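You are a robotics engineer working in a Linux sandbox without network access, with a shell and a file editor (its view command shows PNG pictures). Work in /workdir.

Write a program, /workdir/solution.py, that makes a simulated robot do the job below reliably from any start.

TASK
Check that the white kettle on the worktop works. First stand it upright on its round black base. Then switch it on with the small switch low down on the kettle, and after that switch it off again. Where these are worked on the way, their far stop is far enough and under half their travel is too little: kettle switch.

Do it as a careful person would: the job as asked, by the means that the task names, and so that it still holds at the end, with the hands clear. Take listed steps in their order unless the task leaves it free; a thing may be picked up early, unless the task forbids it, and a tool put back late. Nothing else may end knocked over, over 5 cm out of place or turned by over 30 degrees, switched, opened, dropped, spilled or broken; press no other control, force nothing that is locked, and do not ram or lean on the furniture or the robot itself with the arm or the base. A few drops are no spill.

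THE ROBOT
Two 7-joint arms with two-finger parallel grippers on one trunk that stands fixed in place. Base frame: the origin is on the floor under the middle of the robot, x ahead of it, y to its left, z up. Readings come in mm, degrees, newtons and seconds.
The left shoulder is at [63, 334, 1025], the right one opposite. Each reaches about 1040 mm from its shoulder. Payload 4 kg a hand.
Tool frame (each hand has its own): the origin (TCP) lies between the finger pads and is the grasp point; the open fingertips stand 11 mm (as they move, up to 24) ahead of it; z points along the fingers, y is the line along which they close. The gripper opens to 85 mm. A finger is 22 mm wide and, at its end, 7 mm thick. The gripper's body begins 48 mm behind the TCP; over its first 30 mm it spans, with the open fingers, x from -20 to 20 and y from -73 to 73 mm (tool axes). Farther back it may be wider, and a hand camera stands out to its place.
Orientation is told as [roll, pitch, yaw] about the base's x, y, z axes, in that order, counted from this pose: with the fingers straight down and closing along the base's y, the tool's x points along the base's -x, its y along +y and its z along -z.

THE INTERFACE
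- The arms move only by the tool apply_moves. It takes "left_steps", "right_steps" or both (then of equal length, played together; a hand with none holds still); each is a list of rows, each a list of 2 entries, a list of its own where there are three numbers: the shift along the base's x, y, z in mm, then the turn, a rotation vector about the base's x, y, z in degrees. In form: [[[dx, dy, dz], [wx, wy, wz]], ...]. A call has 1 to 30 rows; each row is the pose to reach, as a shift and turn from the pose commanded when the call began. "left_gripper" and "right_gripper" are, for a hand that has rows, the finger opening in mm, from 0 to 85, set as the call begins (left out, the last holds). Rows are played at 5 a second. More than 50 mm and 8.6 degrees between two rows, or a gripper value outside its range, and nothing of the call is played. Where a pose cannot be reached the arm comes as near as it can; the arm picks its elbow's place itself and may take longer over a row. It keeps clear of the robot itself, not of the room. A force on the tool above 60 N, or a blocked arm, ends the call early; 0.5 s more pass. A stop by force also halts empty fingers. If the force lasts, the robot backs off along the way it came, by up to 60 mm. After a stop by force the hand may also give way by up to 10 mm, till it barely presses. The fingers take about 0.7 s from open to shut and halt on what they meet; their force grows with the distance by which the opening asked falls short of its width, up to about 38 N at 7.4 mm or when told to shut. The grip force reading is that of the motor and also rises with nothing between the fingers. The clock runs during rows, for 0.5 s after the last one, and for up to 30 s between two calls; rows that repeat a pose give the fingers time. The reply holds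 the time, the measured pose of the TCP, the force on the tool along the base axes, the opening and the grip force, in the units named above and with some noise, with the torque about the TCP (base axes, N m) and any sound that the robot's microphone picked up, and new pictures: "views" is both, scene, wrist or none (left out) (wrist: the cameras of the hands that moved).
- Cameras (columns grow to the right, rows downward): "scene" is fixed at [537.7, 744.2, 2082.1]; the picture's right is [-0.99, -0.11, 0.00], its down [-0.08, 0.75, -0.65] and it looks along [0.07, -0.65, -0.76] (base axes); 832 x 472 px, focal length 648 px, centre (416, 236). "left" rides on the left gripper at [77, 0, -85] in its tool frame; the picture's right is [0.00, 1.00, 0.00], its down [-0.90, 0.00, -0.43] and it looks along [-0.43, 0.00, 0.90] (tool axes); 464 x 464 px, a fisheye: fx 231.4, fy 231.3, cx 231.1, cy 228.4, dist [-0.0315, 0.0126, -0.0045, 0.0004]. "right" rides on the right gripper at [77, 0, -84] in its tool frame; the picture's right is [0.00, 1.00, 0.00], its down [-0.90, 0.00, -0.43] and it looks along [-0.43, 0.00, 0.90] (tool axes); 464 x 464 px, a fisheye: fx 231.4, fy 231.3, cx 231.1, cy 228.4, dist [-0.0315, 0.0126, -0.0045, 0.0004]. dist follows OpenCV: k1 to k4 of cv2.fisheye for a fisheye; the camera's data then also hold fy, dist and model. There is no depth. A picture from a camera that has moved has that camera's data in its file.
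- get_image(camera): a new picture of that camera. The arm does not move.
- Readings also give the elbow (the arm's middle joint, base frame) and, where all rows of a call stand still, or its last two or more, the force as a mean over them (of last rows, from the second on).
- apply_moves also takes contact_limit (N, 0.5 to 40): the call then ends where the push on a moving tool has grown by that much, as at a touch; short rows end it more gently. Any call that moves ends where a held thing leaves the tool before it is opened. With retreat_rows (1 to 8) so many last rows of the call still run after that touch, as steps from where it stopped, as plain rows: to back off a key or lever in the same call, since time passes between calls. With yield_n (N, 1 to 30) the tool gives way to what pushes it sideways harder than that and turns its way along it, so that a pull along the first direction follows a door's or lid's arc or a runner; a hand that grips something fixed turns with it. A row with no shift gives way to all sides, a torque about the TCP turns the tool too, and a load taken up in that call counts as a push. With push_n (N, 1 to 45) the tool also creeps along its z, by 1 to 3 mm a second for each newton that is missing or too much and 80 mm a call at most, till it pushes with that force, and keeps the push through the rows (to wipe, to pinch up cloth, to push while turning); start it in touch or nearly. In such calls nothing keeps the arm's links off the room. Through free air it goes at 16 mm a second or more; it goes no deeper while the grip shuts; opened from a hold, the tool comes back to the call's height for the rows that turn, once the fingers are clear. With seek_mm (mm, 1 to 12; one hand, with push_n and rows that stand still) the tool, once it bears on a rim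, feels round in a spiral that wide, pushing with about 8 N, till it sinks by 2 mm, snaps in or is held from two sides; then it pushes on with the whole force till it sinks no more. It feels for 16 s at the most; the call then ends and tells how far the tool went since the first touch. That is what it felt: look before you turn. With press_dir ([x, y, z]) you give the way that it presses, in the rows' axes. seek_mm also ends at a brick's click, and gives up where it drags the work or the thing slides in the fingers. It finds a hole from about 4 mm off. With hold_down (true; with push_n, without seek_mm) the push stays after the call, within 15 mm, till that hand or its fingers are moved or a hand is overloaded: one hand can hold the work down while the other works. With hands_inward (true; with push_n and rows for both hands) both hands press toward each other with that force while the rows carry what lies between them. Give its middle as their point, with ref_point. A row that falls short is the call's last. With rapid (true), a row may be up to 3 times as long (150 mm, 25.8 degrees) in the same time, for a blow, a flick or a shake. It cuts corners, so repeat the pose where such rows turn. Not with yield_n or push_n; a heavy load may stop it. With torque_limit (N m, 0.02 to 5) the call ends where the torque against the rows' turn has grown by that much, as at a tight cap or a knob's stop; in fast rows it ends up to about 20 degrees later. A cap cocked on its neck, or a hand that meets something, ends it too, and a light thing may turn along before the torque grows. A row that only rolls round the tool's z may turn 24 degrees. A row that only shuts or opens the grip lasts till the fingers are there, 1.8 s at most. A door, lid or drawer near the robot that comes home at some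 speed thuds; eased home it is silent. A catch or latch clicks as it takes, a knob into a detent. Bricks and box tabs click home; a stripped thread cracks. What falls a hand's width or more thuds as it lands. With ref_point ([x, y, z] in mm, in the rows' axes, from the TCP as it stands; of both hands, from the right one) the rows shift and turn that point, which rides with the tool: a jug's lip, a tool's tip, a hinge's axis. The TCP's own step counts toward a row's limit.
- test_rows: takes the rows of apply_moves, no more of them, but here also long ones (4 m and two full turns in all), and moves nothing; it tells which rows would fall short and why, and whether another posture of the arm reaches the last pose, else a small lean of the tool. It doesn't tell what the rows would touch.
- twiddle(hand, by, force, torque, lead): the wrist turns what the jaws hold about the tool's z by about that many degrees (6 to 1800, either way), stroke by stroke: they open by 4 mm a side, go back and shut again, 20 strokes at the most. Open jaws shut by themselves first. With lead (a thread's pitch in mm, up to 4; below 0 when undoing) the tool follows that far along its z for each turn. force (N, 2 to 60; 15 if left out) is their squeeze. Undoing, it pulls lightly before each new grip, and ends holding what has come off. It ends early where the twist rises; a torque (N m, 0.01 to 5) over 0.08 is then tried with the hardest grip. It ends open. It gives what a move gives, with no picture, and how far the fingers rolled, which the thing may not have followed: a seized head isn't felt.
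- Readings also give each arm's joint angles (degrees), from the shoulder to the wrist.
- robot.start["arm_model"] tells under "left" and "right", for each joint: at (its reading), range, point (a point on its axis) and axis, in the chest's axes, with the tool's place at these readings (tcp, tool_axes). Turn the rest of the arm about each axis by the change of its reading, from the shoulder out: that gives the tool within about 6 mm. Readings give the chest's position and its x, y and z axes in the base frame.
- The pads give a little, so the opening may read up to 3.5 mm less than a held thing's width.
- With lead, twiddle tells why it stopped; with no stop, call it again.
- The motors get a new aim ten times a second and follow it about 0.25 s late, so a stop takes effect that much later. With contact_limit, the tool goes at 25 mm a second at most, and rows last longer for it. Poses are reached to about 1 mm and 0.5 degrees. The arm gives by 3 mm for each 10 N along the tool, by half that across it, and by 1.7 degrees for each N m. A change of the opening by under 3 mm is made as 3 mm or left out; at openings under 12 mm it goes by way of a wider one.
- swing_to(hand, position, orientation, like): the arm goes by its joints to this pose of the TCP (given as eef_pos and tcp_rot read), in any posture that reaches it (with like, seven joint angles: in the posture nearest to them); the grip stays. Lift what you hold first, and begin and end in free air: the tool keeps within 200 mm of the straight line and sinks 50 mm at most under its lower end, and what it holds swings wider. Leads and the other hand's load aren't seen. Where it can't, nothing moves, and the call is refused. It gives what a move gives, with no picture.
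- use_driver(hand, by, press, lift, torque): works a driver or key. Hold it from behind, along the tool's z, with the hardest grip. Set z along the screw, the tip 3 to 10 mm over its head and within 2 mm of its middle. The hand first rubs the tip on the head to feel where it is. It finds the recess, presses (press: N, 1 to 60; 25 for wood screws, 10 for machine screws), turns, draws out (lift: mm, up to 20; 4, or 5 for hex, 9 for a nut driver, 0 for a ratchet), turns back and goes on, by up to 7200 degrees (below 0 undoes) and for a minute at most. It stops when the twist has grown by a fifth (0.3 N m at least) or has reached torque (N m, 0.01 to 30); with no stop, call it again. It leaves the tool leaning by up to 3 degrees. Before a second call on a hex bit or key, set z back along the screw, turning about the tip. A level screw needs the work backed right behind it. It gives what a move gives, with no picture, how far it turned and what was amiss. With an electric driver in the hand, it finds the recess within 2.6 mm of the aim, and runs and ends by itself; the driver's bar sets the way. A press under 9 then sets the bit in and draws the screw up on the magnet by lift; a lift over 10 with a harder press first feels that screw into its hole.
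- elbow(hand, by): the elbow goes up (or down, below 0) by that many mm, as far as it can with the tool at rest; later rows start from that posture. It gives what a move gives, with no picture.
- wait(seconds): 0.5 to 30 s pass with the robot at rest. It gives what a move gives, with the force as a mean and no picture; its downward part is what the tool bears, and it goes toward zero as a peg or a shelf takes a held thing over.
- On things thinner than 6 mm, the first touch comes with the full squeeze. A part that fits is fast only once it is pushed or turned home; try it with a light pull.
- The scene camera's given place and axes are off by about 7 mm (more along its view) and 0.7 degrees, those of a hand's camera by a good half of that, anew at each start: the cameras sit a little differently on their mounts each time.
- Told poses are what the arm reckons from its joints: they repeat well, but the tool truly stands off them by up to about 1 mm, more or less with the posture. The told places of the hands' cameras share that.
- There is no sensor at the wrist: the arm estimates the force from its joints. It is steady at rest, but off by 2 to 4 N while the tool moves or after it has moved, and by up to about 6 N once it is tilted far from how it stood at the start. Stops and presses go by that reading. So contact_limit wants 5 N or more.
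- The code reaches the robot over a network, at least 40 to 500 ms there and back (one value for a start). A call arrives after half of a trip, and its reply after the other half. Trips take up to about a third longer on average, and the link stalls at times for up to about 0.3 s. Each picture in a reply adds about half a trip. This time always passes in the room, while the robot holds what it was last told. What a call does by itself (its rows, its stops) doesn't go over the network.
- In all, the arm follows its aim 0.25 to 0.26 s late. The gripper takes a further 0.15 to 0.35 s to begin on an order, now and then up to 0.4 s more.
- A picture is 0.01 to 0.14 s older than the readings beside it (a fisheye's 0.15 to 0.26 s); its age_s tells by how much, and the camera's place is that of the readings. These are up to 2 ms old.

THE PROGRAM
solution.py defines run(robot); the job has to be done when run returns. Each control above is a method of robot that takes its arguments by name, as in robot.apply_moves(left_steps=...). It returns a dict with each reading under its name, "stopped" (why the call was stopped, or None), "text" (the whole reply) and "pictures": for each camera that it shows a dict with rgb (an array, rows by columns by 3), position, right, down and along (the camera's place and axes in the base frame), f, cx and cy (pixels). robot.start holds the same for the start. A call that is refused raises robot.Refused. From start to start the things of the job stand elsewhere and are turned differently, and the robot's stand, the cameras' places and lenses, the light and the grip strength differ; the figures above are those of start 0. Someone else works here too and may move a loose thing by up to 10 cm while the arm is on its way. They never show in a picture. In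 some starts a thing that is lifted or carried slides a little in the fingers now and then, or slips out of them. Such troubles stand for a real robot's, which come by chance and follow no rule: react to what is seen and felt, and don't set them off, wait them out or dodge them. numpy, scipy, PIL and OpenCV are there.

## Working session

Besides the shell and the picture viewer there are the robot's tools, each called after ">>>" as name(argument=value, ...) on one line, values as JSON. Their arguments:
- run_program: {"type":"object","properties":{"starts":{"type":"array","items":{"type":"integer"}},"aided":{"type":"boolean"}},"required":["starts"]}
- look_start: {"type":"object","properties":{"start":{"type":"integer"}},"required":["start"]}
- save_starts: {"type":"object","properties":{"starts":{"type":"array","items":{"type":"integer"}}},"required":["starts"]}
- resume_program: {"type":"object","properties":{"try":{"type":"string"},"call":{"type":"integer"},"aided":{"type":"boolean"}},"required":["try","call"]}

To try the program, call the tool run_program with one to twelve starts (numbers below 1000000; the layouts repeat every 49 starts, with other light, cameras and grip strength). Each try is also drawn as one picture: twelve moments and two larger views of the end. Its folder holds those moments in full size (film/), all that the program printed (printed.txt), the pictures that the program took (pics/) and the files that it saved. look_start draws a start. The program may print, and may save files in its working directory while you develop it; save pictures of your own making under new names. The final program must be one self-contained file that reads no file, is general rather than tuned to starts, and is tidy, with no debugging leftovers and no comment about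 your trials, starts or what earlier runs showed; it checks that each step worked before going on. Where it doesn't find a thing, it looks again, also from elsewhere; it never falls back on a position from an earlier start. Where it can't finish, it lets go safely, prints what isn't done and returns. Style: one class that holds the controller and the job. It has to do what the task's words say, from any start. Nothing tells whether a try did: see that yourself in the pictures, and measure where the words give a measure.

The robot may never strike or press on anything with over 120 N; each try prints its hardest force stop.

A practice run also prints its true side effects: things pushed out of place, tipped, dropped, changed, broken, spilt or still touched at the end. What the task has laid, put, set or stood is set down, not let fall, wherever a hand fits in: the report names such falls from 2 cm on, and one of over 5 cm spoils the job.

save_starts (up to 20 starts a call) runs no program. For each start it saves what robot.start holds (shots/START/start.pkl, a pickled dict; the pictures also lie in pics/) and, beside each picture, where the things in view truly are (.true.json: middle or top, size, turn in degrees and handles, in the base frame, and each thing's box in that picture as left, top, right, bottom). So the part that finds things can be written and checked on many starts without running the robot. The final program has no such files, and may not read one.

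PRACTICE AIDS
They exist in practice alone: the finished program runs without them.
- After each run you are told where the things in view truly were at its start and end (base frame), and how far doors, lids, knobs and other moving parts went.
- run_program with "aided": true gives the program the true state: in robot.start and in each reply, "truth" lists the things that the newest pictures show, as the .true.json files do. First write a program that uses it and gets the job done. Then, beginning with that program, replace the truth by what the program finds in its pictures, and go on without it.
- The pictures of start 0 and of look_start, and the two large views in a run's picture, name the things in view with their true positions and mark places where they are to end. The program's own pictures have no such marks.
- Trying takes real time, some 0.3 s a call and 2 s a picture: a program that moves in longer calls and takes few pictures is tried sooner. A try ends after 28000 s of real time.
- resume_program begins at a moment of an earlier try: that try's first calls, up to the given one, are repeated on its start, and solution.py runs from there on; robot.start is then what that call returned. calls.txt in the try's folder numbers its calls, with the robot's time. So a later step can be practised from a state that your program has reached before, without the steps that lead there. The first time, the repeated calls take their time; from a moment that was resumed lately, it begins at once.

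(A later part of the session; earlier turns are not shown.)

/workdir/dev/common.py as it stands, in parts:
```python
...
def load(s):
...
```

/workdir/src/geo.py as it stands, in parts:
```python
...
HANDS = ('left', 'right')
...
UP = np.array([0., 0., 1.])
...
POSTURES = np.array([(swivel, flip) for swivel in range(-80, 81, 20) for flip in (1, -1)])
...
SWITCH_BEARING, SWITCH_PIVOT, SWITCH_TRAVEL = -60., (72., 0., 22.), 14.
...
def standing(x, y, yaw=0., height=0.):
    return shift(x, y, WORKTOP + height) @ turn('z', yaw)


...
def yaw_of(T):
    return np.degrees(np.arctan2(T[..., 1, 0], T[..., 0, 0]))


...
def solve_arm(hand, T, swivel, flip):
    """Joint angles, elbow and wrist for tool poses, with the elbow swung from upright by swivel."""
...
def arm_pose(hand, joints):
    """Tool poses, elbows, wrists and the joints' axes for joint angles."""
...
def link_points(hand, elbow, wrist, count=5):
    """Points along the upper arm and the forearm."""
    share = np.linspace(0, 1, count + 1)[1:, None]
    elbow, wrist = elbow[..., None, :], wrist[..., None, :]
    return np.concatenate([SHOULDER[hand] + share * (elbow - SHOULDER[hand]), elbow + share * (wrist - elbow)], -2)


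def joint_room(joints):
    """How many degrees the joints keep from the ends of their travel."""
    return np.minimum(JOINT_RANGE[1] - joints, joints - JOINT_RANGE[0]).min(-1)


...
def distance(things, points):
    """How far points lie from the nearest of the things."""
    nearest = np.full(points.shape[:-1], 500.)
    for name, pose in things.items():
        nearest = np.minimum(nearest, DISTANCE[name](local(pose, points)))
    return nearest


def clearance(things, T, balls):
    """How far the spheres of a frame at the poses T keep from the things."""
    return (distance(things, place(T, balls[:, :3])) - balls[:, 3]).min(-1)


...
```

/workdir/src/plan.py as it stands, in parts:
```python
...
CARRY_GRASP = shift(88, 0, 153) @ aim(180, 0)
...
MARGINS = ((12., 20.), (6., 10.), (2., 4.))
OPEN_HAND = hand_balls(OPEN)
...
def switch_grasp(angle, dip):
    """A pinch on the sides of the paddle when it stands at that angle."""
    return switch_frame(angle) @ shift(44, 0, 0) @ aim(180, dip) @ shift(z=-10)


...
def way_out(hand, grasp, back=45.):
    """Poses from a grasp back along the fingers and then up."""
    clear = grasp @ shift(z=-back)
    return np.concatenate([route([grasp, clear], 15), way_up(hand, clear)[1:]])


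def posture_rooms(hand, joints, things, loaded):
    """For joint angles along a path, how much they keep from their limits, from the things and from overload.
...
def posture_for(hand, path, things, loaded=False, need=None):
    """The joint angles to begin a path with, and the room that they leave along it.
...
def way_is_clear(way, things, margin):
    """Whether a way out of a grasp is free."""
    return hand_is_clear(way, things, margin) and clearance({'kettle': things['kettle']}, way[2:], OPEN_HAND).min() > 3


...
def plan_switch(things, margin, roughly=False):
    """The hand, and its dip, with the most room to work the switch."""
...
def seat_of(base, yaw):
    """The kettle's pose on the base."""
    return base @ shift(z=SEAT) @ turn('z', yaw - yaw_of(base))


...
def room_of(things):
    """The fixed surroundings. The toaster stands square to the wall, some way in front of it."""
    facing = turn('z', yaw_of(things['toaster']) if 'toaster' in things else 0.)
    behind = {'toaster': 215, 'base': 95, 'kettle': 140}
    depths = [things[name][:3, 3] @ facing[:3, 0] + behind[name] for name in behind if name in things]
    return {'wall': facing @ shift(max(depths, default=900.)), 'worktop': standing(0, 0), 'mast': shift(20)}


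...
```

```bash
cd /workdir; cat dev/feas.py dev/debug.py dev/rt.py dev/truth.py dev/vt.py; nproc; python3 - <<'E'
import pickle
w=pickle.load(open('dev/worlds.pkl','rb'))
print(type(w), len(w))
E
```

```text
exec(open('/workdir/dev/vt.py').read()); exec(compile(open('/workdir/src/plan.py').read(),'plan.py','exec'))
Ws=pickle.load(open('/workdir/dev/worlds.pkl','rb'))
def swivel_of(h,q):
    T,e,w,_=arm_pose(h,q); along=unit(w-SHOULDER[h]); up=unit(UP-along[2]*along); o=e-SHOULDER[h]
    return np.degrees(np.arctan2(o@np.cross(along,up),o@up))
def sim(s,W):
    W=dict(W); out=[]; t=time.time(); K=W['kettle']; R=room_of(W)
    for i in range(5):
        p=plan_next({**W,**R})
        if p is None: out.append('FAIL'); break
        if 'turn' in p:
            g=p['grasp']; out.append(f"turn {p['hand'][0]} {p['turn']:.0f} m{p['margin'][0]:.0f} lean{np.degrees(np.arcsin(abs(g[2,1]))):.0f}"); W['kettle']=W['kettle']@turn('z',p['turn'])
        else:
            W['kettle']=seat_of(W['base'],yaw_of(p['route'][-1])); sw=plan_switch({**W,**R},p['margin'])
            out.append(f"carry {p['hand'][0]} to {yaw_of(W['kettle'])%360:.0f} sw{swivel_of(p['hand'],p['joints']):.0f} n{len(p['route'])} m{p['margin'][0]:.0f} sw {sw and (sw['hand'][0],sw['dip'],int(sw['merit']))}"); break
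    print(s,K[:2,3].round(),yaw_of(K).round(),out,round(time.time()-t,1),flush=True)
if __name__=='__main__':
    for s in [int(a) for a in sys.argv[1:]] or range(49): sim(s,Ws[s])


import pickle,time,traceback
class Dbg(KettleCheck):
    def __init__(s,robot):
        s.T={}; s.shots=[]; s.logf=open('log.txt','w'); super().__init__(robot); s.note(robot.start)
    def log(s,*a): print(f"{s.state['time']:6.1f}",*a,file=s.logf,flush=True)
    def note(s,o):
        for x in o.get('truth') or []:
            n=x['name']
            if n=='kettle base' and 'top' not in x: n='base body'
            s.T[n]=x
    def call(s,control,**a):
        try: o=super().call(control,**a)
        except s.robot.Refused as e: s.log('REFUSED',control,str(e)[:200]); raise
        s.note(o)
        if control!='get_image':
            h=a.get('hand') or ('left' if 'left_steps' in a else 'right')
            ex=[l for l in o['text'].split('\n') if not l.startswith(('left_','right_','time','chest','taken'))]
            s.log(' ',control[:5],h[0],len(a.get(h+'_steps',[])),np.round(o[h+'_eef_pos']).astype(int),'F',o[h+'_wrist_force'],'g',o[h+'_finger_gap'],'q',np.round(o[h+'_joint angles']).astype(int),('like',np.round(a['like']).astype(int)) if 'like' in a and abs(np.array(a['like'])-o[h+'_joint angles']).max()>6 else '',' | '.join(e[:160] for e in ex))
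        return o
    def take_views(s,pictures):
        super().take_views(pictures)
        s.shots.append(dict(pictures=pictures,state={k:v for k,v in s.state.items() if k not in('pictures','truth')},things=dict(s.things),cal=s.calibration,truth=dict(s.T),switch=s.switch,holder=s.holder,in_hand=s.in_hand,room=s.room))
    def track(s,slack):
        t=time.process_time(); q=super().track(slack); W=truth_world(s.T)
        out=[]
        for n in ('kettle','base'):
            if n in s.things:
                P=s.things[n]; e=''
                if n in W: e=' err'+str(np.r_[(P-W[n])[:3,3],wrap(yaw_of(P)-yaw_of(W[n])) if n=='kettle' else 0].round(1))
                out.append(f"{n[0]} q{q.get(n,0):.2f} {P[:3,3].round(1)} y{yaw_of(P):.0f} t{tilt_of(P):.1f}{e}")
        s.log(f'LOOK{len(s.shots)-1}',' ; '.join(out),f"tt{s.T.get('kettle',{}).get('tilt')} {time.process_time()-t:.1f}s"); return q
    def spot_obstacles(s,slack,afresh):
        old=dict(s.things); super().spot_obstacles(slack,afresh); W=truth_world(s.T)
        for n in ('toaster','mug'):
            if n in s.things and s.things[n] is not old.get(n): s.log('   spot',n,s.things[n][:2,3],yaw_of(s.things[n]).round(),'true',(W[n][:2,3].round(),yaw_of(W[n]).round()) if n in W else '')
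    def approach(s,plan,grasp):
        s.log('PLAN',plan['hand'],'turn %.0f'%plan['turn'] if 'turn' in plan else 'carry to %.0f n%d'%(yaw_of(plan['route'][-1]),len(plan['route'])) if 'route' in plan else 'switch dip %d'%plan['dip'],plan.get('margin'),'lean %.0f'%np.degrees(np.arcsin(abs(grasp[2,1]))))
        return super().approach(plan,grasp)
    def read_switch(s):
        super().read_switch(); s.log('SWITCH',[round(float(switch_match(s.views,s.things,a)),2) for a in (0,7,14)],'true',s.T.get('kettle switch',{}).get('now'))
    def let_go(s):
        s.log('SETBACK',traceback.format_exc().strip().split('\n')[-1]); super().let_go()
def run(robot):
    d=Dbg(robot)
    try: d.run()
    finally: pickle.dump(d.shots,open('shots.pkl','wb'))
exec(open('/workdir/dev/vt.py').read())
for f in ('src/plan.py','src/job.py'): exec(compile(open('/workdir/'+f).read(),f,'exec'))
np.set_printoptions(suppress=True,precision=2,linewidth=200)
def shots(run): return pickle.load(open(f'/workdir/runs/{run}/shots.pkl','rb'))
def jobat(sh):
    class R: pass
    r=R(); r.start={**sh['state'],'pictures':sh['pictures']}; j=KettleCheck(r)
    j.things=dict(sh['things']); j.calibration=sh['cal']; j.switch=sh['switch']; j.holder=sh['holder']; j.in_hand=sh['in_hand']; j.room=sh['room']
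    j.take_views(sh['pictures']); return j
def dip(T): return -np.degrees(np.arcsin(T[2,2]))
def truth_world(T):
    W={}
    if 'kettle' in T:
        k=T['kettle']; a=np.radians(k['yaw'])
        W['kettle']=standing(k['centre'][0]-31*np.cos(a),k['centre'][1]-31*np.sin(a),k['yaw'],k['centre'][2]-1008)
    if 'kettle base' in T: W['base']=standing(*T['kettle base']['top'][:2])
    elif 'base body' in T: W['base']=standing(*T['base body']['centre'][:2])
    if 'mug' in T:
        k=T['mug']; a=np.radians(k['yaw'])
        W['mug']=standing(k['centre'][0]-19*np.cos(a),k['centre'][1]-19*np.sin(a),k['yaw'])
    if 'toaster' in T: W['toaster']=standing(*T['toaster']['centre'][:2],T['toaster']['yaw']+90)
    elif 'toaster browning dial' in T:
        d=T['toaster browning dial']; yaw=np.degrees(np.arctan2(d['axis'][1],d['axis'][0]))
        W['toaster']=standing(*d['centre'][:2],yaw)@shift(141,30,0)
    elif 'toaster lever' in T:
        d=T['toaster lever']; h=np.array(d['handles'][0]);c=np.array(d['centre']); yaw=np.degrees(np.arctan2(*(c-h)[1::-1]))
        W['toaster']=standing(*c[:2],yaw)@shift(31,0,0)
    return W
import sys,time,pickle,json; sys.path.insert(0,'/workdir/dev')
from common import load,mont
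warn=__import__('warnings'); warn.filterwarnings('ignore')
for f in ('src/geo.py','src/see.py','dev/truth.py'): exec(compile(open('/workdir/'+f).read(),f,'exec'))
def toolpose(s,h):
    T=np.eye(4); T[:3,3]=s[h+'_eef_pos']; T[:3,:3]=Rotation.from_euler('xyz',s[h+'_tcp_rot'],degrees=True).as_matrix()@TOOL_DOWN; return T
def body(s):
    B=[]
    for h in HANDS:
        T=toolpose(s,h); b=hand_balls(s[h+'_finger_gap']); B.append(np.column_stack([place(T,b[:,:3]),b[:,3]]))
        w=T[:3,3]-WRIST_TO_TCP*T[:3,2]; e=np.array(s[h+'_elbow'])
        P=np.concatenate([np.linspace(w,e,8),np.linspace(e,SHOULDER[h],9),np.linspace(SHOULDER[h],SHOULDER[h]-[0,0,280],6)])
        B.append(np.column_stack([P,np.full(len(P),55)]))
    return np.concatenate(B)
def draw(v,things,switch=0,scale=2):
    im=v['lens']['rgb'][...,::-1].copy(); im[v['free']==0]=(im[v['free']==0]*0.7+[60,0,0]).astype(np.uint8)
    im=cv2.resize(im,None,fx=scale,fy=scale,interpolation=cv2.INTER_CUBIC)
    n,P,N=model_edges(v,things,switch); U=pixels(v,local(v['pose'],P))
    for u,nn in zip(U,N):
        a=(u+.5)*scale-.5; cv2.circle(im,tuple((a*8).round().astype(int)),6,(0,0,255),-1,cv2.LINE_AA,3)
    return im
def mkviews(items,cal):
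    V=[]
    for c,p,r in items:
        v=make_view(c,p,cal['mounts'][CAMERAS.index(c)],body(r))
        if c!='scene' and r[c+'_finger_gap']>84: v['open hand']=toolpose(r,c)
        V.append(v)
    return V
def err(A,B):
    d,w=offset(B,A); return np.r_[d,w].round(1)
2
<class 'dict'> 49
```

```bash
cd /workdir; cat > dev/why.py <<'E'
exec(open('/workdir/dev/vt.py').read()); exec(compile(open('/workdir/src/plan.py').read(),'plan.py','exec'))
Ws=pickle.load(open('/workdir/dev/worlds.pkl','rb'))
def code(hand,K,W,margin):
    there={**W,'kettle':K}; way=way_out(hand,K@CARRY_GRASP)
    joints=solve_arm(hand,way[None],POSTURES[:,:1,None],POSTURES[:,1:])[0]
    jr=joint_room(joints).min(1).max()
    r0=posture_rooms(hand,joints,there,False).max()
    r=posture_rooms(hand,joints,there,np.arange(len(way))<1).max()
    if joint_room(joints[:,:1]).max()<0: return '  .'
    if jr<margin[0]: return '  j'
    if r0<margin[0]: return '  l'
    if r<margin[0]: return ' w%d'%max(r,0) if r<10 else 'w%d'%r
    if not way_is_clear(way,there,margin): return '  c'
    return '%3d'%r
for s in [int(a) for a in sys.argv[1:]]:
    W=dict(Ws[s]); W.update(room_of(W)); m=MARGINS[0]
    print(s,{n:(W[n][:2,3].round().tolist(),int(yaw_of(W[n]))) for n in ('kettle','base','mug','toaster')})
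    yaws=range(70,300,10)
    print('      ',' '.join('%3d'%y for y in yaws))
    for hand in HANDS:
        print('K',hand[0],'  ',' '.join(code(hand,standing(*W['kettle'][:2,3],y),W,m) for y in yaws))
    for hand in HANDS:
        print('B',hand[0],'  ',' '.join(code(hand,seat_of(W['base'],y),W,m) for y in yaws))
    out=[]
    for y in yaws:
        p=plan_switch({**W,'kettle':seat_of(W['base'],y)},m,True); out.append('  .' if not p else p['hand'][0]+'%2d'%p['merit'])
    print('sw    ',' '.join(out))
E
python3 dev/why.py 0 1 2 3 6 30 34 36 43 44 47
```

```text
0 {'kettle': ([554.0, -189.0], -79), 'base': ([965.0, 116.0], 0), 'mug': ([650.0, 97.0], 155), 'toaster': ([821.0, -404.0], -5)}
        70  80  90 100 110 120 130 140 150 160 170 180 190 200 210 220 230 240 250 260 270 280 290
K l     w5   c   c w10  w5   j   j   j  w8   l   l   l   l   l   j   .   .   .   .   .   .   .   .
K r      .   .   .   j   l   l   l   l   l   j   .   .   .   .   .   .   j  w2  32  18  w7  w2   j
B l      .   .   .   .   .  w7  44  19  18  39  25  17  24  42  20   .   .   .   .   .   .   .   .
B r      .   .   .   .   .   .   .   .   .   .   j  17  26  39  44  24  28   l   .   .   .   .   .
sw       .   .   .   .   .   .   .   .   .   .   .   . l46 l55 l55 l47   .   .   . l20 r53 r48   .
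1 {'kettle': ([597.0, -69.0], 2), 'base': ([881.0, 202.0], 0), 'mug': ([591.0, 215.0], 164), 'toaster': ([838.0, -253.0], 4)}
        70  80  90 100 110 120 130 140 150 160 170 180 190 200 210 220 230 240 250 260 270 280 290
K l     w3  w9   c   c  w3  w2   j   j   j   j   l   l   l   l   l   l   .   .   .   .   .   .   .
K r      .   .   .   .   .   j   l   l   l   l   l   j   j   .   .   .   j  w0  14  29   c  w7   j
B l      .   .   .   .   j  16  43  20  14  30   c   c  13  21  22  22  w0   .   .   .   .   .   .
B r      .   .   .   .   .   .   .   .   .   .   .   c  24  23  25  37  24   l   l   .   .   .   .
sw       .   .   .   .   .   .   .   .   .   .   . l54 l55 l55 l48   .   .   .   . l42 l52 l55 r54
2 {'kettle': ([760.0, 2.0], 43), 'base': ([788.0, 312.0], 0), 'mug': ([606.0, 253.0], 165), 'toaster': ([860.0, -205.0], 5)}
        70  80  90 100 110 120 130 140 150 160 170 180 190 200 210 220 230 240 250 260 270 280 290
K l      .   .  w0  12   c   c   l  19  16  17  19 w10  17  21  w8  w0   .   .   .   .   .   .   .
K r      .   .   .   .   .   .   .  w0  w8  20  17 w11  19  17  17  19 w11   c   c   c  w0   .   .
B l      .   .   .   .  w1  w8  33 w11 w11 w10   j   j   c  w7   c   c  22  w4  w1   .   .   .   .
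B r      .   .   .   .   .   .   .   .   .   .   .  w7   c   c   c   c  34  25  31   l   .   .   .
sw       .   .   .   .   .   .   .   .   .   . l44 l54 l55 l55 l41   .   .   .   .   .   .   .   .
3 {'kettle': ([507.0, -201.0], -79), 'base': ([948.0, 93.0], 0), 'mug': ([607.0, 86.0], 154), 'toaster': ([771.0, -417.0], -5)}
        70  80  90 100 110 120 130 140 150 160 170 180 190 200 210 220 230 240 250 260 270 280 290
K l      c   c  w9  w6  w2   j   j   j   l   l   l   l   l   l   .   .   .   .   .   .   .   .   .
K r      .   .   .   j   l   l   l   l   l   j   .   .   .   .   .   .   j  w1  14  21 w10  w5   j
B l      .   .   .   .   .  17  46  22  19  33  20  12  20  42  17   .   .   .   .   .   .   .   .
B r      .   .   .   .   .   .   .   .   .   .  20  12  20  41  42  21  13   l   .   .   .   .   .
sw       .   .   .   .   .   .   .   .   .   .   .   . l55 l55 l55 l46   .   .   . l44 r55 r55 r45
6 {'kettle': ([640.0, -86.0], -101), 'base': ([876.0, -105.0], 0), 'mug': ([698.0, 146.0], 154), 'toaster': ([855.0, -355.0], -5)}
        70  80  90 100 110 120 130 140 150 160 170 180 190 200 210 220 230 240 250 260 270 280 290
K l      j  w5   c   c w10  w5   j   j   j  w8  w6  w9   l   l   l   j   .   .   .   .   .   .   .
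K r      .   .   .   .   .   j   l   l   l  w4  w0   j   j   .   .   j  w0  w0  25  21 w10   l   j
B l      .   .   .   .  27  28  18  28  27  26  19  21  22  w4   .   .   .   .   .   .   .   .   .
B r      .   .   .   .   .   .   .  w2  22  21  19  15  24  22   c   c   c   l   l   .   .   .   .
sw       .   .   .   .   .   .   .   .   .   .   .   .   .   . l49 l55 l55 l55 r50 r37   .   .   .
30 {'kettle': ([800.0, -6.0], 4), 'base': ([928.0, 336.0], 0), 'mug': ([676.0, 248.0], 163), 'toaster': ([915.0, -225.0], 5)}
        70  80  90 100 110 120 130 140 150 160 170 180 190 200 210 220 230 240 250 260 270 280 290
K l      .   .   .  w7   c   c   c  24  20  20  18  13  20  22  w6   .   .   .   .   .   .   .   .
K r      .   .   .   .   .   .   .   j  w6  22  21  14  18  19  22  22   c   c   c  w6   .   .   .
B l      .   .   .   .   .   . w11  40  18  16  34  18   c   c   c  43  14   .   .   .   .   .   .
B r      .   .   .   .   .   .   .   .   .   .   .   .   .   j   c  30  22   .   .   .   .   .   .
sw       .   .   .   .   .   .   .   .   .   .   .   . l38 l55 l55 l53 l43   .   .   .   .   . l31
34 {'kettle': ([619.0, -35.0], -142), 'base': ([1004.0, -44.0], 0), 'mug': ([672.0, 163.0], 154), 'toaster': ([834.0, -340.0], -5)}
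        70  80  90 100 110 120 130 140 150 160 170 180 190 200 210 220 230 240 250 260 270 280 290
K l     w0  w6   c   c  w2  w3   j   j   j   j  w1   l   l   l   l   l   .   .   .   .   .   .   .
K r      .   .   .   .   .   .   l   l   l   l   l  w0   j   j   .   j   j  w0 w10  32   c   l   j
B l      .   .   .   .   .   .  32  12   l  21  29  28  24   .   .   .   .   .   .   .   .   .   .
B r      .   .   .   .   .   .   .   .   .  21  44  25  38  40   l   l   l   .   .   .   .   .   .
sw       .   .   .   .   .   .   .   .   .   .   .   .   .   .   . l33 l47 r55 r55 r50   .   .   .
36 {'kettle': ([672.0, -122.0], 157), 'base': ([941.0, -114.0], 0), 'mug': ([683.0, 141.0], 158), 'toaster': ([881.0, -349.0], -1)}
        70  80  90 100 110 120 130 140 150 160 170 180 190 200 210 220 230 240 250 260 270 280 290
K l      .  w1   c   c  15  w9  19  14  15  16 w10  15  19  w7  w0   .   .   .   .   .   .   .   .
K r      .   .   .   .   .  w0  w6   l w10  w2  w1   j   j   j   j   j  w0  w8  34   c  w4   j   .
B l      .   .   .   .   .  34   l   l  32  38  25  31  23   .   .   .   .   .   .   .   .   .   .
B r      .   .   .   .   .   .   .   .  24  35  24  24  28   c   c   c   l   l   .   .   .   .   .
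sw       .   .   .   .   .   .   .   .   .   .   .   .   .   . l42 l55 l55 r55 r46   .   .   .   .
43 {'kettle': ([599.0, 476.0], 29), 'base': ([853.0, 227.0], 0), 'mug': ([735.0, 650.0], 119), 'toaster': ([586.0, 148.0], -40)}
        70  80  90 100 110 120 130 140 150 160 170 180 190 200 210 220 230 240 250 260 270 280 290
K l      .   .   .   j  w0  w7  14  28  w5  w0   j   .   .   .   .   j  w0   l   l   l   l   l   j
K r      .   .   .   .   .   .   .   .   .   .   .   .   .  w6  20   c   c   l   l   l   l   .   .
B l      .   .   .   .   l  16  40  21  13  w6   l   l   l   l   l   l  w4   .   .   .   .   .   .
B r      .   .   .   .   .   .   .   .   .   .   .   l   l   l   l   l   c   l   l   .   .   .   .
sw       .   .   .   .   .   .   .   .   .   .   . l52 l55 l55 l44   .   .   .   .   .   .   .   .
44 {'kettle': ([567.0, -4.0], 6), 'base': ([847.0, 238.0], 0), 'mug': ([611.0, 292.0], 166), 'toaster': ([875.0, -165.0], 5)}
        70  80  90 100 110 120 130 140 150 160 170 180 190 200 210 220 230 240 250 260 270 280 290
K l     w5   c   c   c  w0   j   j   .   .   .   j   l   l   l   l   l   j   .   .   .   .   .   .
K r      .   .   .   .   .   .   l   l   l   l   l   l   j   .   .   .   j   j  w0  23  23  13  w5
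B l      .   .   .   .  w0  13  41  21   c   c   c   c  16  15  18  26  w7   .   .   .   .   .   .
B r      .   .   .   .   .   .   .   .   .   .   .   c  26  21  28  39  20  15   l   .   .   .   .
sw       .   .   .   .   .   .   .   .   .   .   . l55 l45   .   .   .   .   .   .   . l52 l55 r55
47 {'kettle': ([613.0, 68.0], -79), 'base': ([793.0, 311.0], 0), 'mug': ([629.0, 263.0], 163), 'toaster': ([870.0, -205.0], 5)}
        70  80  90 100 110 120 130 140 150 160 170 180 190 200 210 220 230 240 250 260 270 280 290
K l      j  w5   c   c   c  w0   j   j   .   .   j   j   l   l   l   l   l   j   .   .   .   .   .
K r      .   .   .   .   .   .   .   l   l   l   l   l  w3   j   j   j   j  w3  w5  22  23   l   l
B l      .   .   .   .  w0  w8  33  12 w11 w10   j   j   c  w8   c  14  21  w4   j   .   .   .   .
B r      .   .   .   .   .   .   .   .   .   .   .  w7   c   c   c  28  33  26  35   l   .   .   .
sw       .   .   .   .   .   .   .   .   .   . l41 l54 l55 l52 l38   .   .   .   .   .   .   .   .
```

```bash
cd /workdir; cat > /tmp/a.py <<'E'
exec(open('/workdir/dev/vt.py').read()); exec(compile(open('/workdir/src/plan.py').read(),'plan.py','exec'))
np.set_printoptions(suppress=True,precision=0,linewidth=200)
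Ws=pickle.load(open('/workdir/dev/worlds.pkl','rb'))
for s in (6,34,44):
  W=dict(Ws[s]); W.update(room_of(W)); m=MARGINS[0]
  for y in range(150,270,10):
    T={**W,'kettle':seat_of(W['base'],y)}
    o=[]
    for hand in HANDS:
      for dip in (46,):
        stroke = T['kettle'] @ switch_grasp(np.linspace(0, SWITCH_TRAVEL + 4, 4), dip)
        way = way_out(hand, stroke[0]); path = np.concatenate([way[::-1], stroke[1:]])
        j,room=posture_for(hand,path,T)
        o.append(f"{hand[0]} room {room:.0f} "+' '.join(f"{n}:{clearance({n:T[n]},path if n!='kettle' else way[2:],OPEN_HAND).min():.0f}" for n in T if n not in('mast','wall')))
    print(s,y,' | '.join(o))
E
python3 /tmp/a.py
```

```text
6 150 l room -5 kettle:13 base:16 mug:76 toaster:264 worktop:12 | r room -7 kettle:13 base:16 mug:76 toaster:264 worktop:12
6 160 l room -5 kettle:13 base:16 mug:46 toaster:255 worktop:12 | r room -5 kettle:13 base:16 mug:46 toaster:255 worktop:12
6 170 l room 12 kettle:13 base:16 mug:-0 toaster:244 worktop:12 | r room -5 kettle:13 base:16 mug:-0 toaster:244 worktop:12
6 180 l room 32 kettle:13 base:16 mug:-29 toaster:230 worktop:12 | r room -5 kettle:13 base:16 mug:-29 toaster:230 worktop:12
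6 190 l room 24 kettle:13 base:16 mug:-31 toaster:214 worktop:12 | r room -5 kettle:13 base:16 mug:-31 toaster:214 worktop:12
6 200 l room 35 kettle:13 base:16 mug:-4 toaster:197 worktop:12 | r room 8 kettle:13 base:16 mug:-4 toaster:197 worktop:12
6 210 l room 37 kettle:13 base:16 mug:42 toaster:175 worktop:12 | r room 42 kettle:13 base:16 mug:42 toaster:175 worktop:12
6 220 l room 44 kettle:13 base:16 mug:74 toaster:149 worktop:12 | r room 55 kettle:13 base:16 mug:74 toaster:149 worktop:12
6 230 l room 49 kettle:13 base:16 mug:104 toaster:120 worktop:12 | r room 43 kettle:13 base:16 mug:104 toaster:120 worktop:12
6 240 l room 45 kettle:17 base:16 mug:137 toaster:91 worktop:12 | r room 28 kettle:17 base:16 mug:137 toaster:91 worktop:12
6 250 l room 26 kettle:13 base:16 mug:169 toaster:60 worktop:12 | r room 30 kettle:13 base:16 mug:169 toaster:60 worktop:12
6 260 l room -5 kettle:13 base:16 mug:199 toaster:28 worktop:12 | r room 28 kettle:13 base:16 mug:199 toaster:28 worktop:12
34 150 l room -5 kettle:13 base:16 mug:218 toaster:324 worktop:12 | r room -6 kettle:13 base:16 mug:218 toaster:324 worktop:12
34 160 l room -5 kettle:13 base:16 mug:186 toaster:316 worktop:12 | r room -5 kettle:13 base:16 mug:186 toaster:316 worktop:12
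34 170 l room -5 kettle:13 base:16 mug:155 toaster:304 worktop:12 | r room -5 kettle:13 base:16 mug:155 toaster:304 worktop:12
34 180 l room -5 kettle:13 base:16 mug:103 toaster:290 worktop:12 | r room -5 kettle:13 base:16 mug:103 toaster:290 worktop:12
34 190 l room -5 kettle:17 base:16 mug:51 toaster:274 worktop:12 | r room -5 kettle:17 base:16 mug:51 toaster:274 worktop:12
34 200 l room 18 kettle:13 base:16 mug:12 toaster:256 worktop:12 | r room -5 kettle:13 base:16 mug:12 toaster:256 worktop:12
34 210 l room 16 kettle:13 base:16 mug:2 toaster:229 worktop:12 | r room -5 kettle:13 base:16 mug:2 toaster:229 worktop:12
34 220 l room 26 kettle:13 base:16 mug:24 toaster:200 worktop:12 | r room -5 kettle:13 base:16 mug:24 toaster:200 worktop:12
34 230 l room 28 kettle:13 base:16 mug:70 toaster:168 worktop:12 | r room 19 kettle:13 base:16 mug:70 toaster:168 worktop:12
34 240 l room 10 kettle:17 base:16 mug:124 toaster:134 worktop:12 | r room 36 kettle:17 base:16 mug:124 toaster:133 worktop:12
34 250 l room -5 kettle:13 base:16 mug:166 toaster:99 worktop:12 | r room 43 kettle:13 base:16 mug:166 toaster:99 worktop:12
34 260 l room -5 kettle:13 base:16 mug:198 toaster:45 worktop:12 | r room 44 kettle:13 base:16 mug:198 toaster:45 worktop:12
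44 150 l room -5 kettle:13 base:16 mug:154 toaster:417 worktop:12 | r room -18 kettle:13 base:16 mug:154 toaster:417 worktop:12
44 160 l room -5 kettle:13 base:16 mug:125 toaster:417 worktop:12 | r room -12 kettle:13 base:16 mug:125 toaster:417 worktop:12
44 170 l room 5 kettle:13 base:16 mug:96 toaster:408 worktop:12 | r room -5 kettle:13 base:16 mug:96 toaster:408 worktop:12
44 180 l room 39 kettle:13 base:16 mug:64 toaster:397 worktop:12 | r room -5 kettle:13 base:16 mug:64 toaster:397 worktop:12
44 190 l room 52 kettle:13 base:16 mug:31 toaster:383 worktop:12 | r room -5 kettle:13 base:16 mug:31 toaster:383 worktop:12
44 200 l room 44 kettle:13 base:16 mug:-1 toaster:367 worktop:12 | r room -5 kettle:13 base:16 mug:-1 toaster:367 worktop:12
44 210 l room 32 kettle:13 base:16 mug:-21 toaster:350 worktop:12 | r room -5 kettle:13 base:16 mug:-21 toaster:350 worktop:12
44 220 l room 32 kettle:13 base:16 mug:-47 toaster:326 worktop:12 | r room -5 kettle:13 base:16 mug:-47 toaster:326 worktop:12
44 230 l room 29 kettle:13 base:16 mug:-54 toaster:297 worktop:12 | r room -5 kettle:13 base:16 mug:-54 toaster:297 worktop:12
44 240 l room 29 kettle:17 base:16 mug:-30 toaster:268 worktop:12 | r room -5 kettle:17 base:16 mug:-30 toaster:268 worktop:12
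44 250 l room 35 kettle:13 base:16 mug:-11 toaster:236 worktop:12 | r room 30 kettle:13 base:16 mug:-11 toaster:236 worktop:12
44 260 l room 36 kettle:13 base:16 mug:18 toaster:204 worktop:12 | r room 43 kettle:13 base:16 mug:18 toaster:203 worktop:12
```

```bash
cd /workdir; cat > /tmp/a.py <<'E'
exec(open('/workdir/dev/vt.py').read()); exec(compile(open('/workdir/src/plan.py').read(),'plan.py','exec'))
np.set_printoptions(suppress=True,precision=0,linewidth=200)
Ws=pickle.load(open('/workdir/dev/worlds.pkl','rb'))
for s,hand,y in ((1,'left',180),(1,'left',200),(1,'right',150),(0,'right',130),(6,'left',180),(43,'left',190)):
    W=dict(Ws[s]); W.update(room_of(W)); K=standing(*W['kettle'][:2,3],y); T={**W,'kettle':K}
    way=way_out(hand,K@CARRY_GRASP)
    J=solve_arm(hand,way[None],POSTURES[:,:1,None],POSTURES[:,1:])[0]
    tool,e,w,ax=arm_pose(hand,J); print(s,hand,y,'wrist',w[0,0],w[0,3],w[0,-1])
    for p,j,ee,ww,a,t in zip(POSTURES,J,e,w,ax,tool):
        if p[1]==1:
            L=link_points(hand,ee,ww)[...,2:,:]
            load=abs(a[0,4:6]@np.cross(UP,t[0,:3,2])).max()
            print('  ',p,j[0],j[3],'room %.0f load %.2f'%(joint_room(j).min(),load),'elbow',ee[0],{n:int(distance({n:T[n]},L).min()-62) for n in T if distance({n:T[n]},L).min()<85})
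E
python3 /tmp/a.py
```

```text
1 left 180 wrist [ 200.  -69. 1063.] [ 155.  -69. 1063.] [ 122.  -37. 1201.]
   [-80   1] [  27.   79.  -86.  111.  164.  137. -101.] [  32.   79.  -87.  114.  161.  144. -103.] room -31 load 0.67 elbow [ 429.  143. 1103.] {'mast': -3}
   [-60   1] [  30.   66.  -71.  111.  141.  128. -123.] [  35.   66.  -71.  114.  135.  134. -127.] room -25 load 0.66 elbow [ 393.  139. 1197.] {'mast': -3}
   [-40   1] [  37.   54.  -53.  111.  125.  114. -137.] [  43.   53.  -53.  114.  120.  119. -141.] room -13 load 0.74 elbow [ 330.  124. 1274.] {'mast': -3}
   [-20   1] [  51.   45.  -29.  111.  115.   98. -147.] [  57.   44.  -29.  114.  109.  102. -150.] room 3 load 0.84 elbow [ 246.  100. 1324.] {'mast': -3}
   [0 1] [  71.   41.   -0.  111.  107.   81. -154.] [  77.   40.   -0.  114.  102.   84. -155.] room 20 load 0.90 elbow [ 151.   68. 1342.] {'mast': -16}
   [20  1] [  90.   45.   29.  111.  101.   63. -158.] [  97.   44.   29.  114.   96.   66. -158.] room 17 load 0.93 elbow [  58.   34. 1324.] {'mast': -75}
   [40  1] [ 104.   54.   53.  111.   95.   45. -162.] [ 111.   53.   53.  114.   89.   47. -159.] room 13 load 0.95 elbow [ -23.    1. 1274.] {'mast': -109}
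   [60  1] [ 112.   66.   71.  111.   88.   27. -163.] [ 118.   66.   71.  114.   80.   28. -156.] room 12 load 0.95 elbow [ -82.  -27. 1197.] {'mast': -108}
   [80  1] [ 115.   79.   86.  111.   68.    8. -150.] [ 121.   79.   87.  114.   50.   11. -132.] room -31 load 0.87 elbow [-112.  -46. 1103.] {'mast': -90}
1 left 200 wrist [ 223. -205. 1063.] [ 181. -220. 1063.] [ 147. -183. 1244.]
   [-80   1] [ 39.  81. -84.  82. 165. 140. -97.] [ 44.  81. -84.  81. 164. 144. -98.] room -28 load 0.64 elbow [ 381.   66. 1089.] {}
   [-60   1] [  42.   71.  -66.   82.  138.  133. -116.] [  47.   71.  -66.   81.  135.  136. -118.] room -25 load 0.66 elbow [ 353.   63. 1165.] {}
   [-40   1] [  49.   61.  -47.   82.  117.  121. -127.] [  54.   62.  -47.   81.  114.  124. -129.] room -15 load 0.68 elbow [ 302.   51. 1227.] {}
   [-20   1] [  60.   55.  -25.   82.  102.  107. -133.] [  64.   55.  -25.   81.   99.  110. -133.] room -2 load 0.70 elbow [ 234.   33. 1268.] {}
   [0 1] [  73.   52.   -0.   82.   88.   92. -134.] [  78.   53.   -0.   81.   85.   95. -134.] room 13 load 0.72 elbow [ 157.   11. 1282.] {'mast': -13}
   [20  1] [  86.   55.   25.   82.   74.   78. -132.] [  91.   55.   25.   81.   71.   81. -131.] room 27 load 0.73 elbow [  81.  -13. 1268.] {'mast': -82}
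   [40  1] [  97.   61.   47.   82.   59.   64. -126.] [ 101.   62.   47.   81.   56.   68. -124.] room 41 load 0.73 elbow [  15.  -36. 1227.] {'mast': -90}
   [60  1] [ 104.   71.   66.   82.   39.   53. -114.] [ 108.   71.   66.   81.   37.   57. -112.] room 54 load 0.73 elbow [ -34.  -56. 1165.] {'mast': -71}
   [80  1] [107.  81.  84.  82.  14.  46. -97.] [111.  81.  84.  81.  13.  51. -96.] room -26 load 0.71 elbow [ -59.  -69. 1089.] {'mast': -56}
1 right 150 wrist [ 253.  130. 1063.] [ 214.  152. 1063.] [ 168.  117. 1240.]
   [-80   1] [106.  80.  85.  96.  16.  42. -99.] [110.  80.  85.  94.  15.  48. -98.] room -27 load 0.66 elbow [ -54.   69. 1096.] {'mast': -59}
   [-60   1] [ 103.   68.   68.   96.   41.   50. -120.] [ 107.   68.   68.   94.   38.   55. -117.] room 48 load 0.66 elbow [ -28.   51. 1181.] {'mast': -85}
   [-40   1] [  96.   57.   49.   96.   60.   63. -132.] [ 100.   58.   49.   94.   55.   67. -130.] room 39 load 0.67 elbow [  25.   23. 1251.] {'mast': -105}
   [-20   1] [  84.   50.   27.   96.   73.   78. -139.] [  88.   50.   26.   94.   69.   82. -138.] room 23 load 0.76 elbow [  96.  -11. 1297.] {'mast': -63}
   [0 1] [  67.   47.   -0.   96.   84.   94. -143.] [  72.   48.   -0.   94.   80.   98. -142.] room 6 load 0.80 elbow [ 179.  -47. 1313.] {'mast': 5}
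   [20  1] [  51.   50.  -27.   96.   95.  111. -143.] [  56.   50.  -26.   94.   91.  114. -143.] room -10 load 0.80 elbow [ 262.  -80. 1297.] {}
   [40  1] [  39.   57.  -49.   96.  108.  128. -139.] [  44.   58.  -49.   94.  104.  130. -141.] room -26 load 0.75 elbow [ 337. -108. 1251.] {}
   [60  1] [  32.   68.  -68.   96.  127.  142. -128.] [  37.   68.  -68.   94.  123.  146. -131.] room -38 load 0.62 elbow [ 393. -126. 1181.] {}
   [80  1] [  29.   80.  -85.   96.  159.  153. -103.] [  34.   80.  -85.   94.  157.  157. -105.] room -41 load 0.45 elbow [ 424. -132. 1096.] {}
0 right 130 wrist [ 299.  116. 1063.] [ 270.  150. 1063.] [ 207.  113. 1266.]
   [-80   1] [100.  80.  85.  94.  13.  57. -97.] [103.  81.  84.  90.  12.  64. -96.] room -27 load 0.83 elbow [ -12.   79. 1095.] {'mast': -94}
   [-60   1] [  97.   68.   68.   94.   33.   64. -114.] [ 100.   69.   68.   90.   30.   70. -112.] room 38 load 0.82 elbow [  12.   58. 1180.] {'mast': -92}
   [-40   1] [  90.   58.   49.   94.   49.   74. -128.] [  93.   59.   48.   90.   46.   80. -125.] room 25 load 0.76 elbow [  61.   27. 1249.] {'mast': -109}
   [-20   1] [  78.   50.   26.   94.   62.   88. -137.] [  82.   52.   26.   90.   59.   93. -135.] room 11 load 0.73 elbow [ 128.  -13. 1294.] {'mast': -33}
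   [0 1] [  62.   48.   -0.   94.   73.  103. -144.] [  66.   49.   -0.   90.   69.  107. -142.] room -4 load 0.81 elbow [ 206.  -56. 1309.] {}
   [20  1] [  46.   50.  -26.   94.   82.  120. -147.] [  51.   52.  -26.   90.   80.  122. -147.] room -20 load 0.84 elbow [ 285.  -97. 1294.] {}
   [40  1] [  34.   58.  -49.   94.   93.  136. -148.] [  40.   59.  -48.   90.   90.  138. -149.] room -36 load 0.85 elbow [ 356. -131. 1249.] {}
   [60  1] [  27.   68.  -68.   94.  109.  152. -143.] [  33.   69.  -68.   90.  106.  154. -145.] room -50 load 0.80 elbow [ 410. -154. 1180.] {}
   [80  1] [  24.   80.  -85.   94.  147.  166. -114.] [  30.   81.  -84.   90.  145.  168. -116.] room -53 load 0.41 elbow [ 440. -163. 1095.] {'kettle': -8}
6 left 180 wrist [ 242.  -86. 1063.] [ 197.  -86. 1063.] [ 166.  -57. 1205.]
   [-80   1] [ 24.  80. -86. 105. 166. 128. -99.] [  29.   80.  -86.  108.  164.  136. -100.] room -29 load 0.78 elbow [ 437.  159. 1100.] {}
   [-60   1] [  27.   67.  -70.  105.  145.  121. -118.] [  32.   66.  -70.  108.  141.  127. -122.] room -16 load 0.76 elbow [ 403.  152. 1191.] {}
   [-40   1] [  35.   55.  -51.  105.  130.  109. -133.] [  39.   54.  -52.  108.  125.  114. -136.] room -5 load 0.69 elbow [ 344.  133. 1265.] {}
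   [-20   1] [  48.   47.  -28.  105.  119.   94. -143.] [  53.   46.  -28.  108.  114.   98. -145.] room 10 load 0.80 elbow [ 265.  103. 1314.] {}
   [0 1] [  66.   43.   -0.  105.  110.   78. -151.] [  72.   42.    0.  108.  106.   81. -152.] room 23 load 0.87 elbow [ 176.   65. 1331.] {'mast': 14}
   [20  1] [  85.   47.   28.  105.  103.   61. -156.] [  91.   46.   28.  108.   99.   63. -156.] room 19 load 0.91 elbow [  89.   25. 1314.] {'mast': -65}
   [40  1] [  98.   55.   51.  105.   97.   43. -160.] [ 104.   54.   52.  108.   92.   45. -158.] room 15 load 0.94 elbow [  13.  -12. 1265.] {'mast': -104}
   [60  1] [ 105.   67.   70.  105.   89.   25. -162.] [ 112.   66.   70.  108.   82.   27. -156.] room 13 load 0.95 elbow [ -42.  -43. 1191.] {'mast': -94}
   [80  1] [ 108.   80.   86.  105.   68.    8. -149.] [ 115.   80.   86.  108.   52.   10. -134.] room -29 load 0.86 elbow [ -69.  -63. 1100.] {'mast': -72}
43 left 190 wrist [ 207.  407. 1063.] [ 163.  399. 1063.] [ 125.  388. 1122.]
   [-80   1] [ 110.  -74.   89.  159.  171.   97. -105.] [ -65.   70.  -90.  168.  168.  111. -111.] room -29 load 0.96 elbow [ 195.  711. 1142.] {}
   [-60   1] [ -69.   61.  -76.  159.  178.   96. -123.] [ -63.   61.  -72.  168.  178.  110. -125.] room -23 load 0.84 elbow [ 192.  672. 1231.] {}
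   [-40   1] [ -62.   49.  -57.  159. -175.   96. -140.] [ -58.   52.  -51.  168. -172.  111. -139.] room -23 load 0.77 elbow [ 206.  609. 1304.] {}
   [-20   1] [ -49.   39.  -32.  159. -168.   99. -158.] [ -47.   46.  -27.  168. -162.  114. -152.] room -23 load 0.93 elbow [ 236.  530. 1351.] {}
   [0 1] [ -28.   36.    0.  159. -162.  104. -176.] [ -34.   43.    0.  168. -153.  119. -166.] room -23 load 1.00 elbow [ 277.  443. 1368.] {}
   [20  1] [  -6.   39.   32.  159. -158.  110.  167.] [ -20.   46.   27.  168. -145.  126. -179.] room -23 load 0.97 elbow [ 324.  360. 1351.] {}
   [40  1] [   7.   49.   57.  159. -156.  117.  149.] [ -10.   52.   51.  168. -138.  134.  167.] room -23 load 0.86 elbow [ 373.  291. 1304.] {}
   [60  1] [  14.   61.   76.  159. -156.  124.  130.] [  -5.   61.   72.  168. -134.  143.  153.] room -33 load 0.65 elbow [ 416.  243. 1231.] {}
   [80  1] [-165.  -74.  -89.  159. -160.  131.  110.] [  -3.   70.   90.  168. -133.  153.  136.] room -42 load 0.71 elbow [ 450.  223. 1142.] {'toaster': -9}
```

```bash
cd /workdir; ls runs | tail -30; ls runs/012_start9 runs/012_start9/film | head -50
```

```text
004_start9
005_start9
006_start34
007_start36
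008_start36
009_start42
009_start44
010_start14
010_start19
010_start2
010_start21
010_start25
010_start27
010_start30
010_start37
010_start41
010_start43
010_start5
010_start7
011_start2
011_start42
012_start0
012_start2
012_start4
012_start42
012_start8
012_start9
013_start8
014_start9
runs/012_start9:
calls.txt
film
film.png
log.txt
pics
printed.txt
shots.pkl
solution.py

runs/012_start9/film:
00_0s.png
01_20s.png
02_36s.png
03_47s.png
04_57s.png
05_68s.png
06_86s.png
07_105s.png
08_121s.png
09_136s.png
10_150s.png
11_167s.png
```

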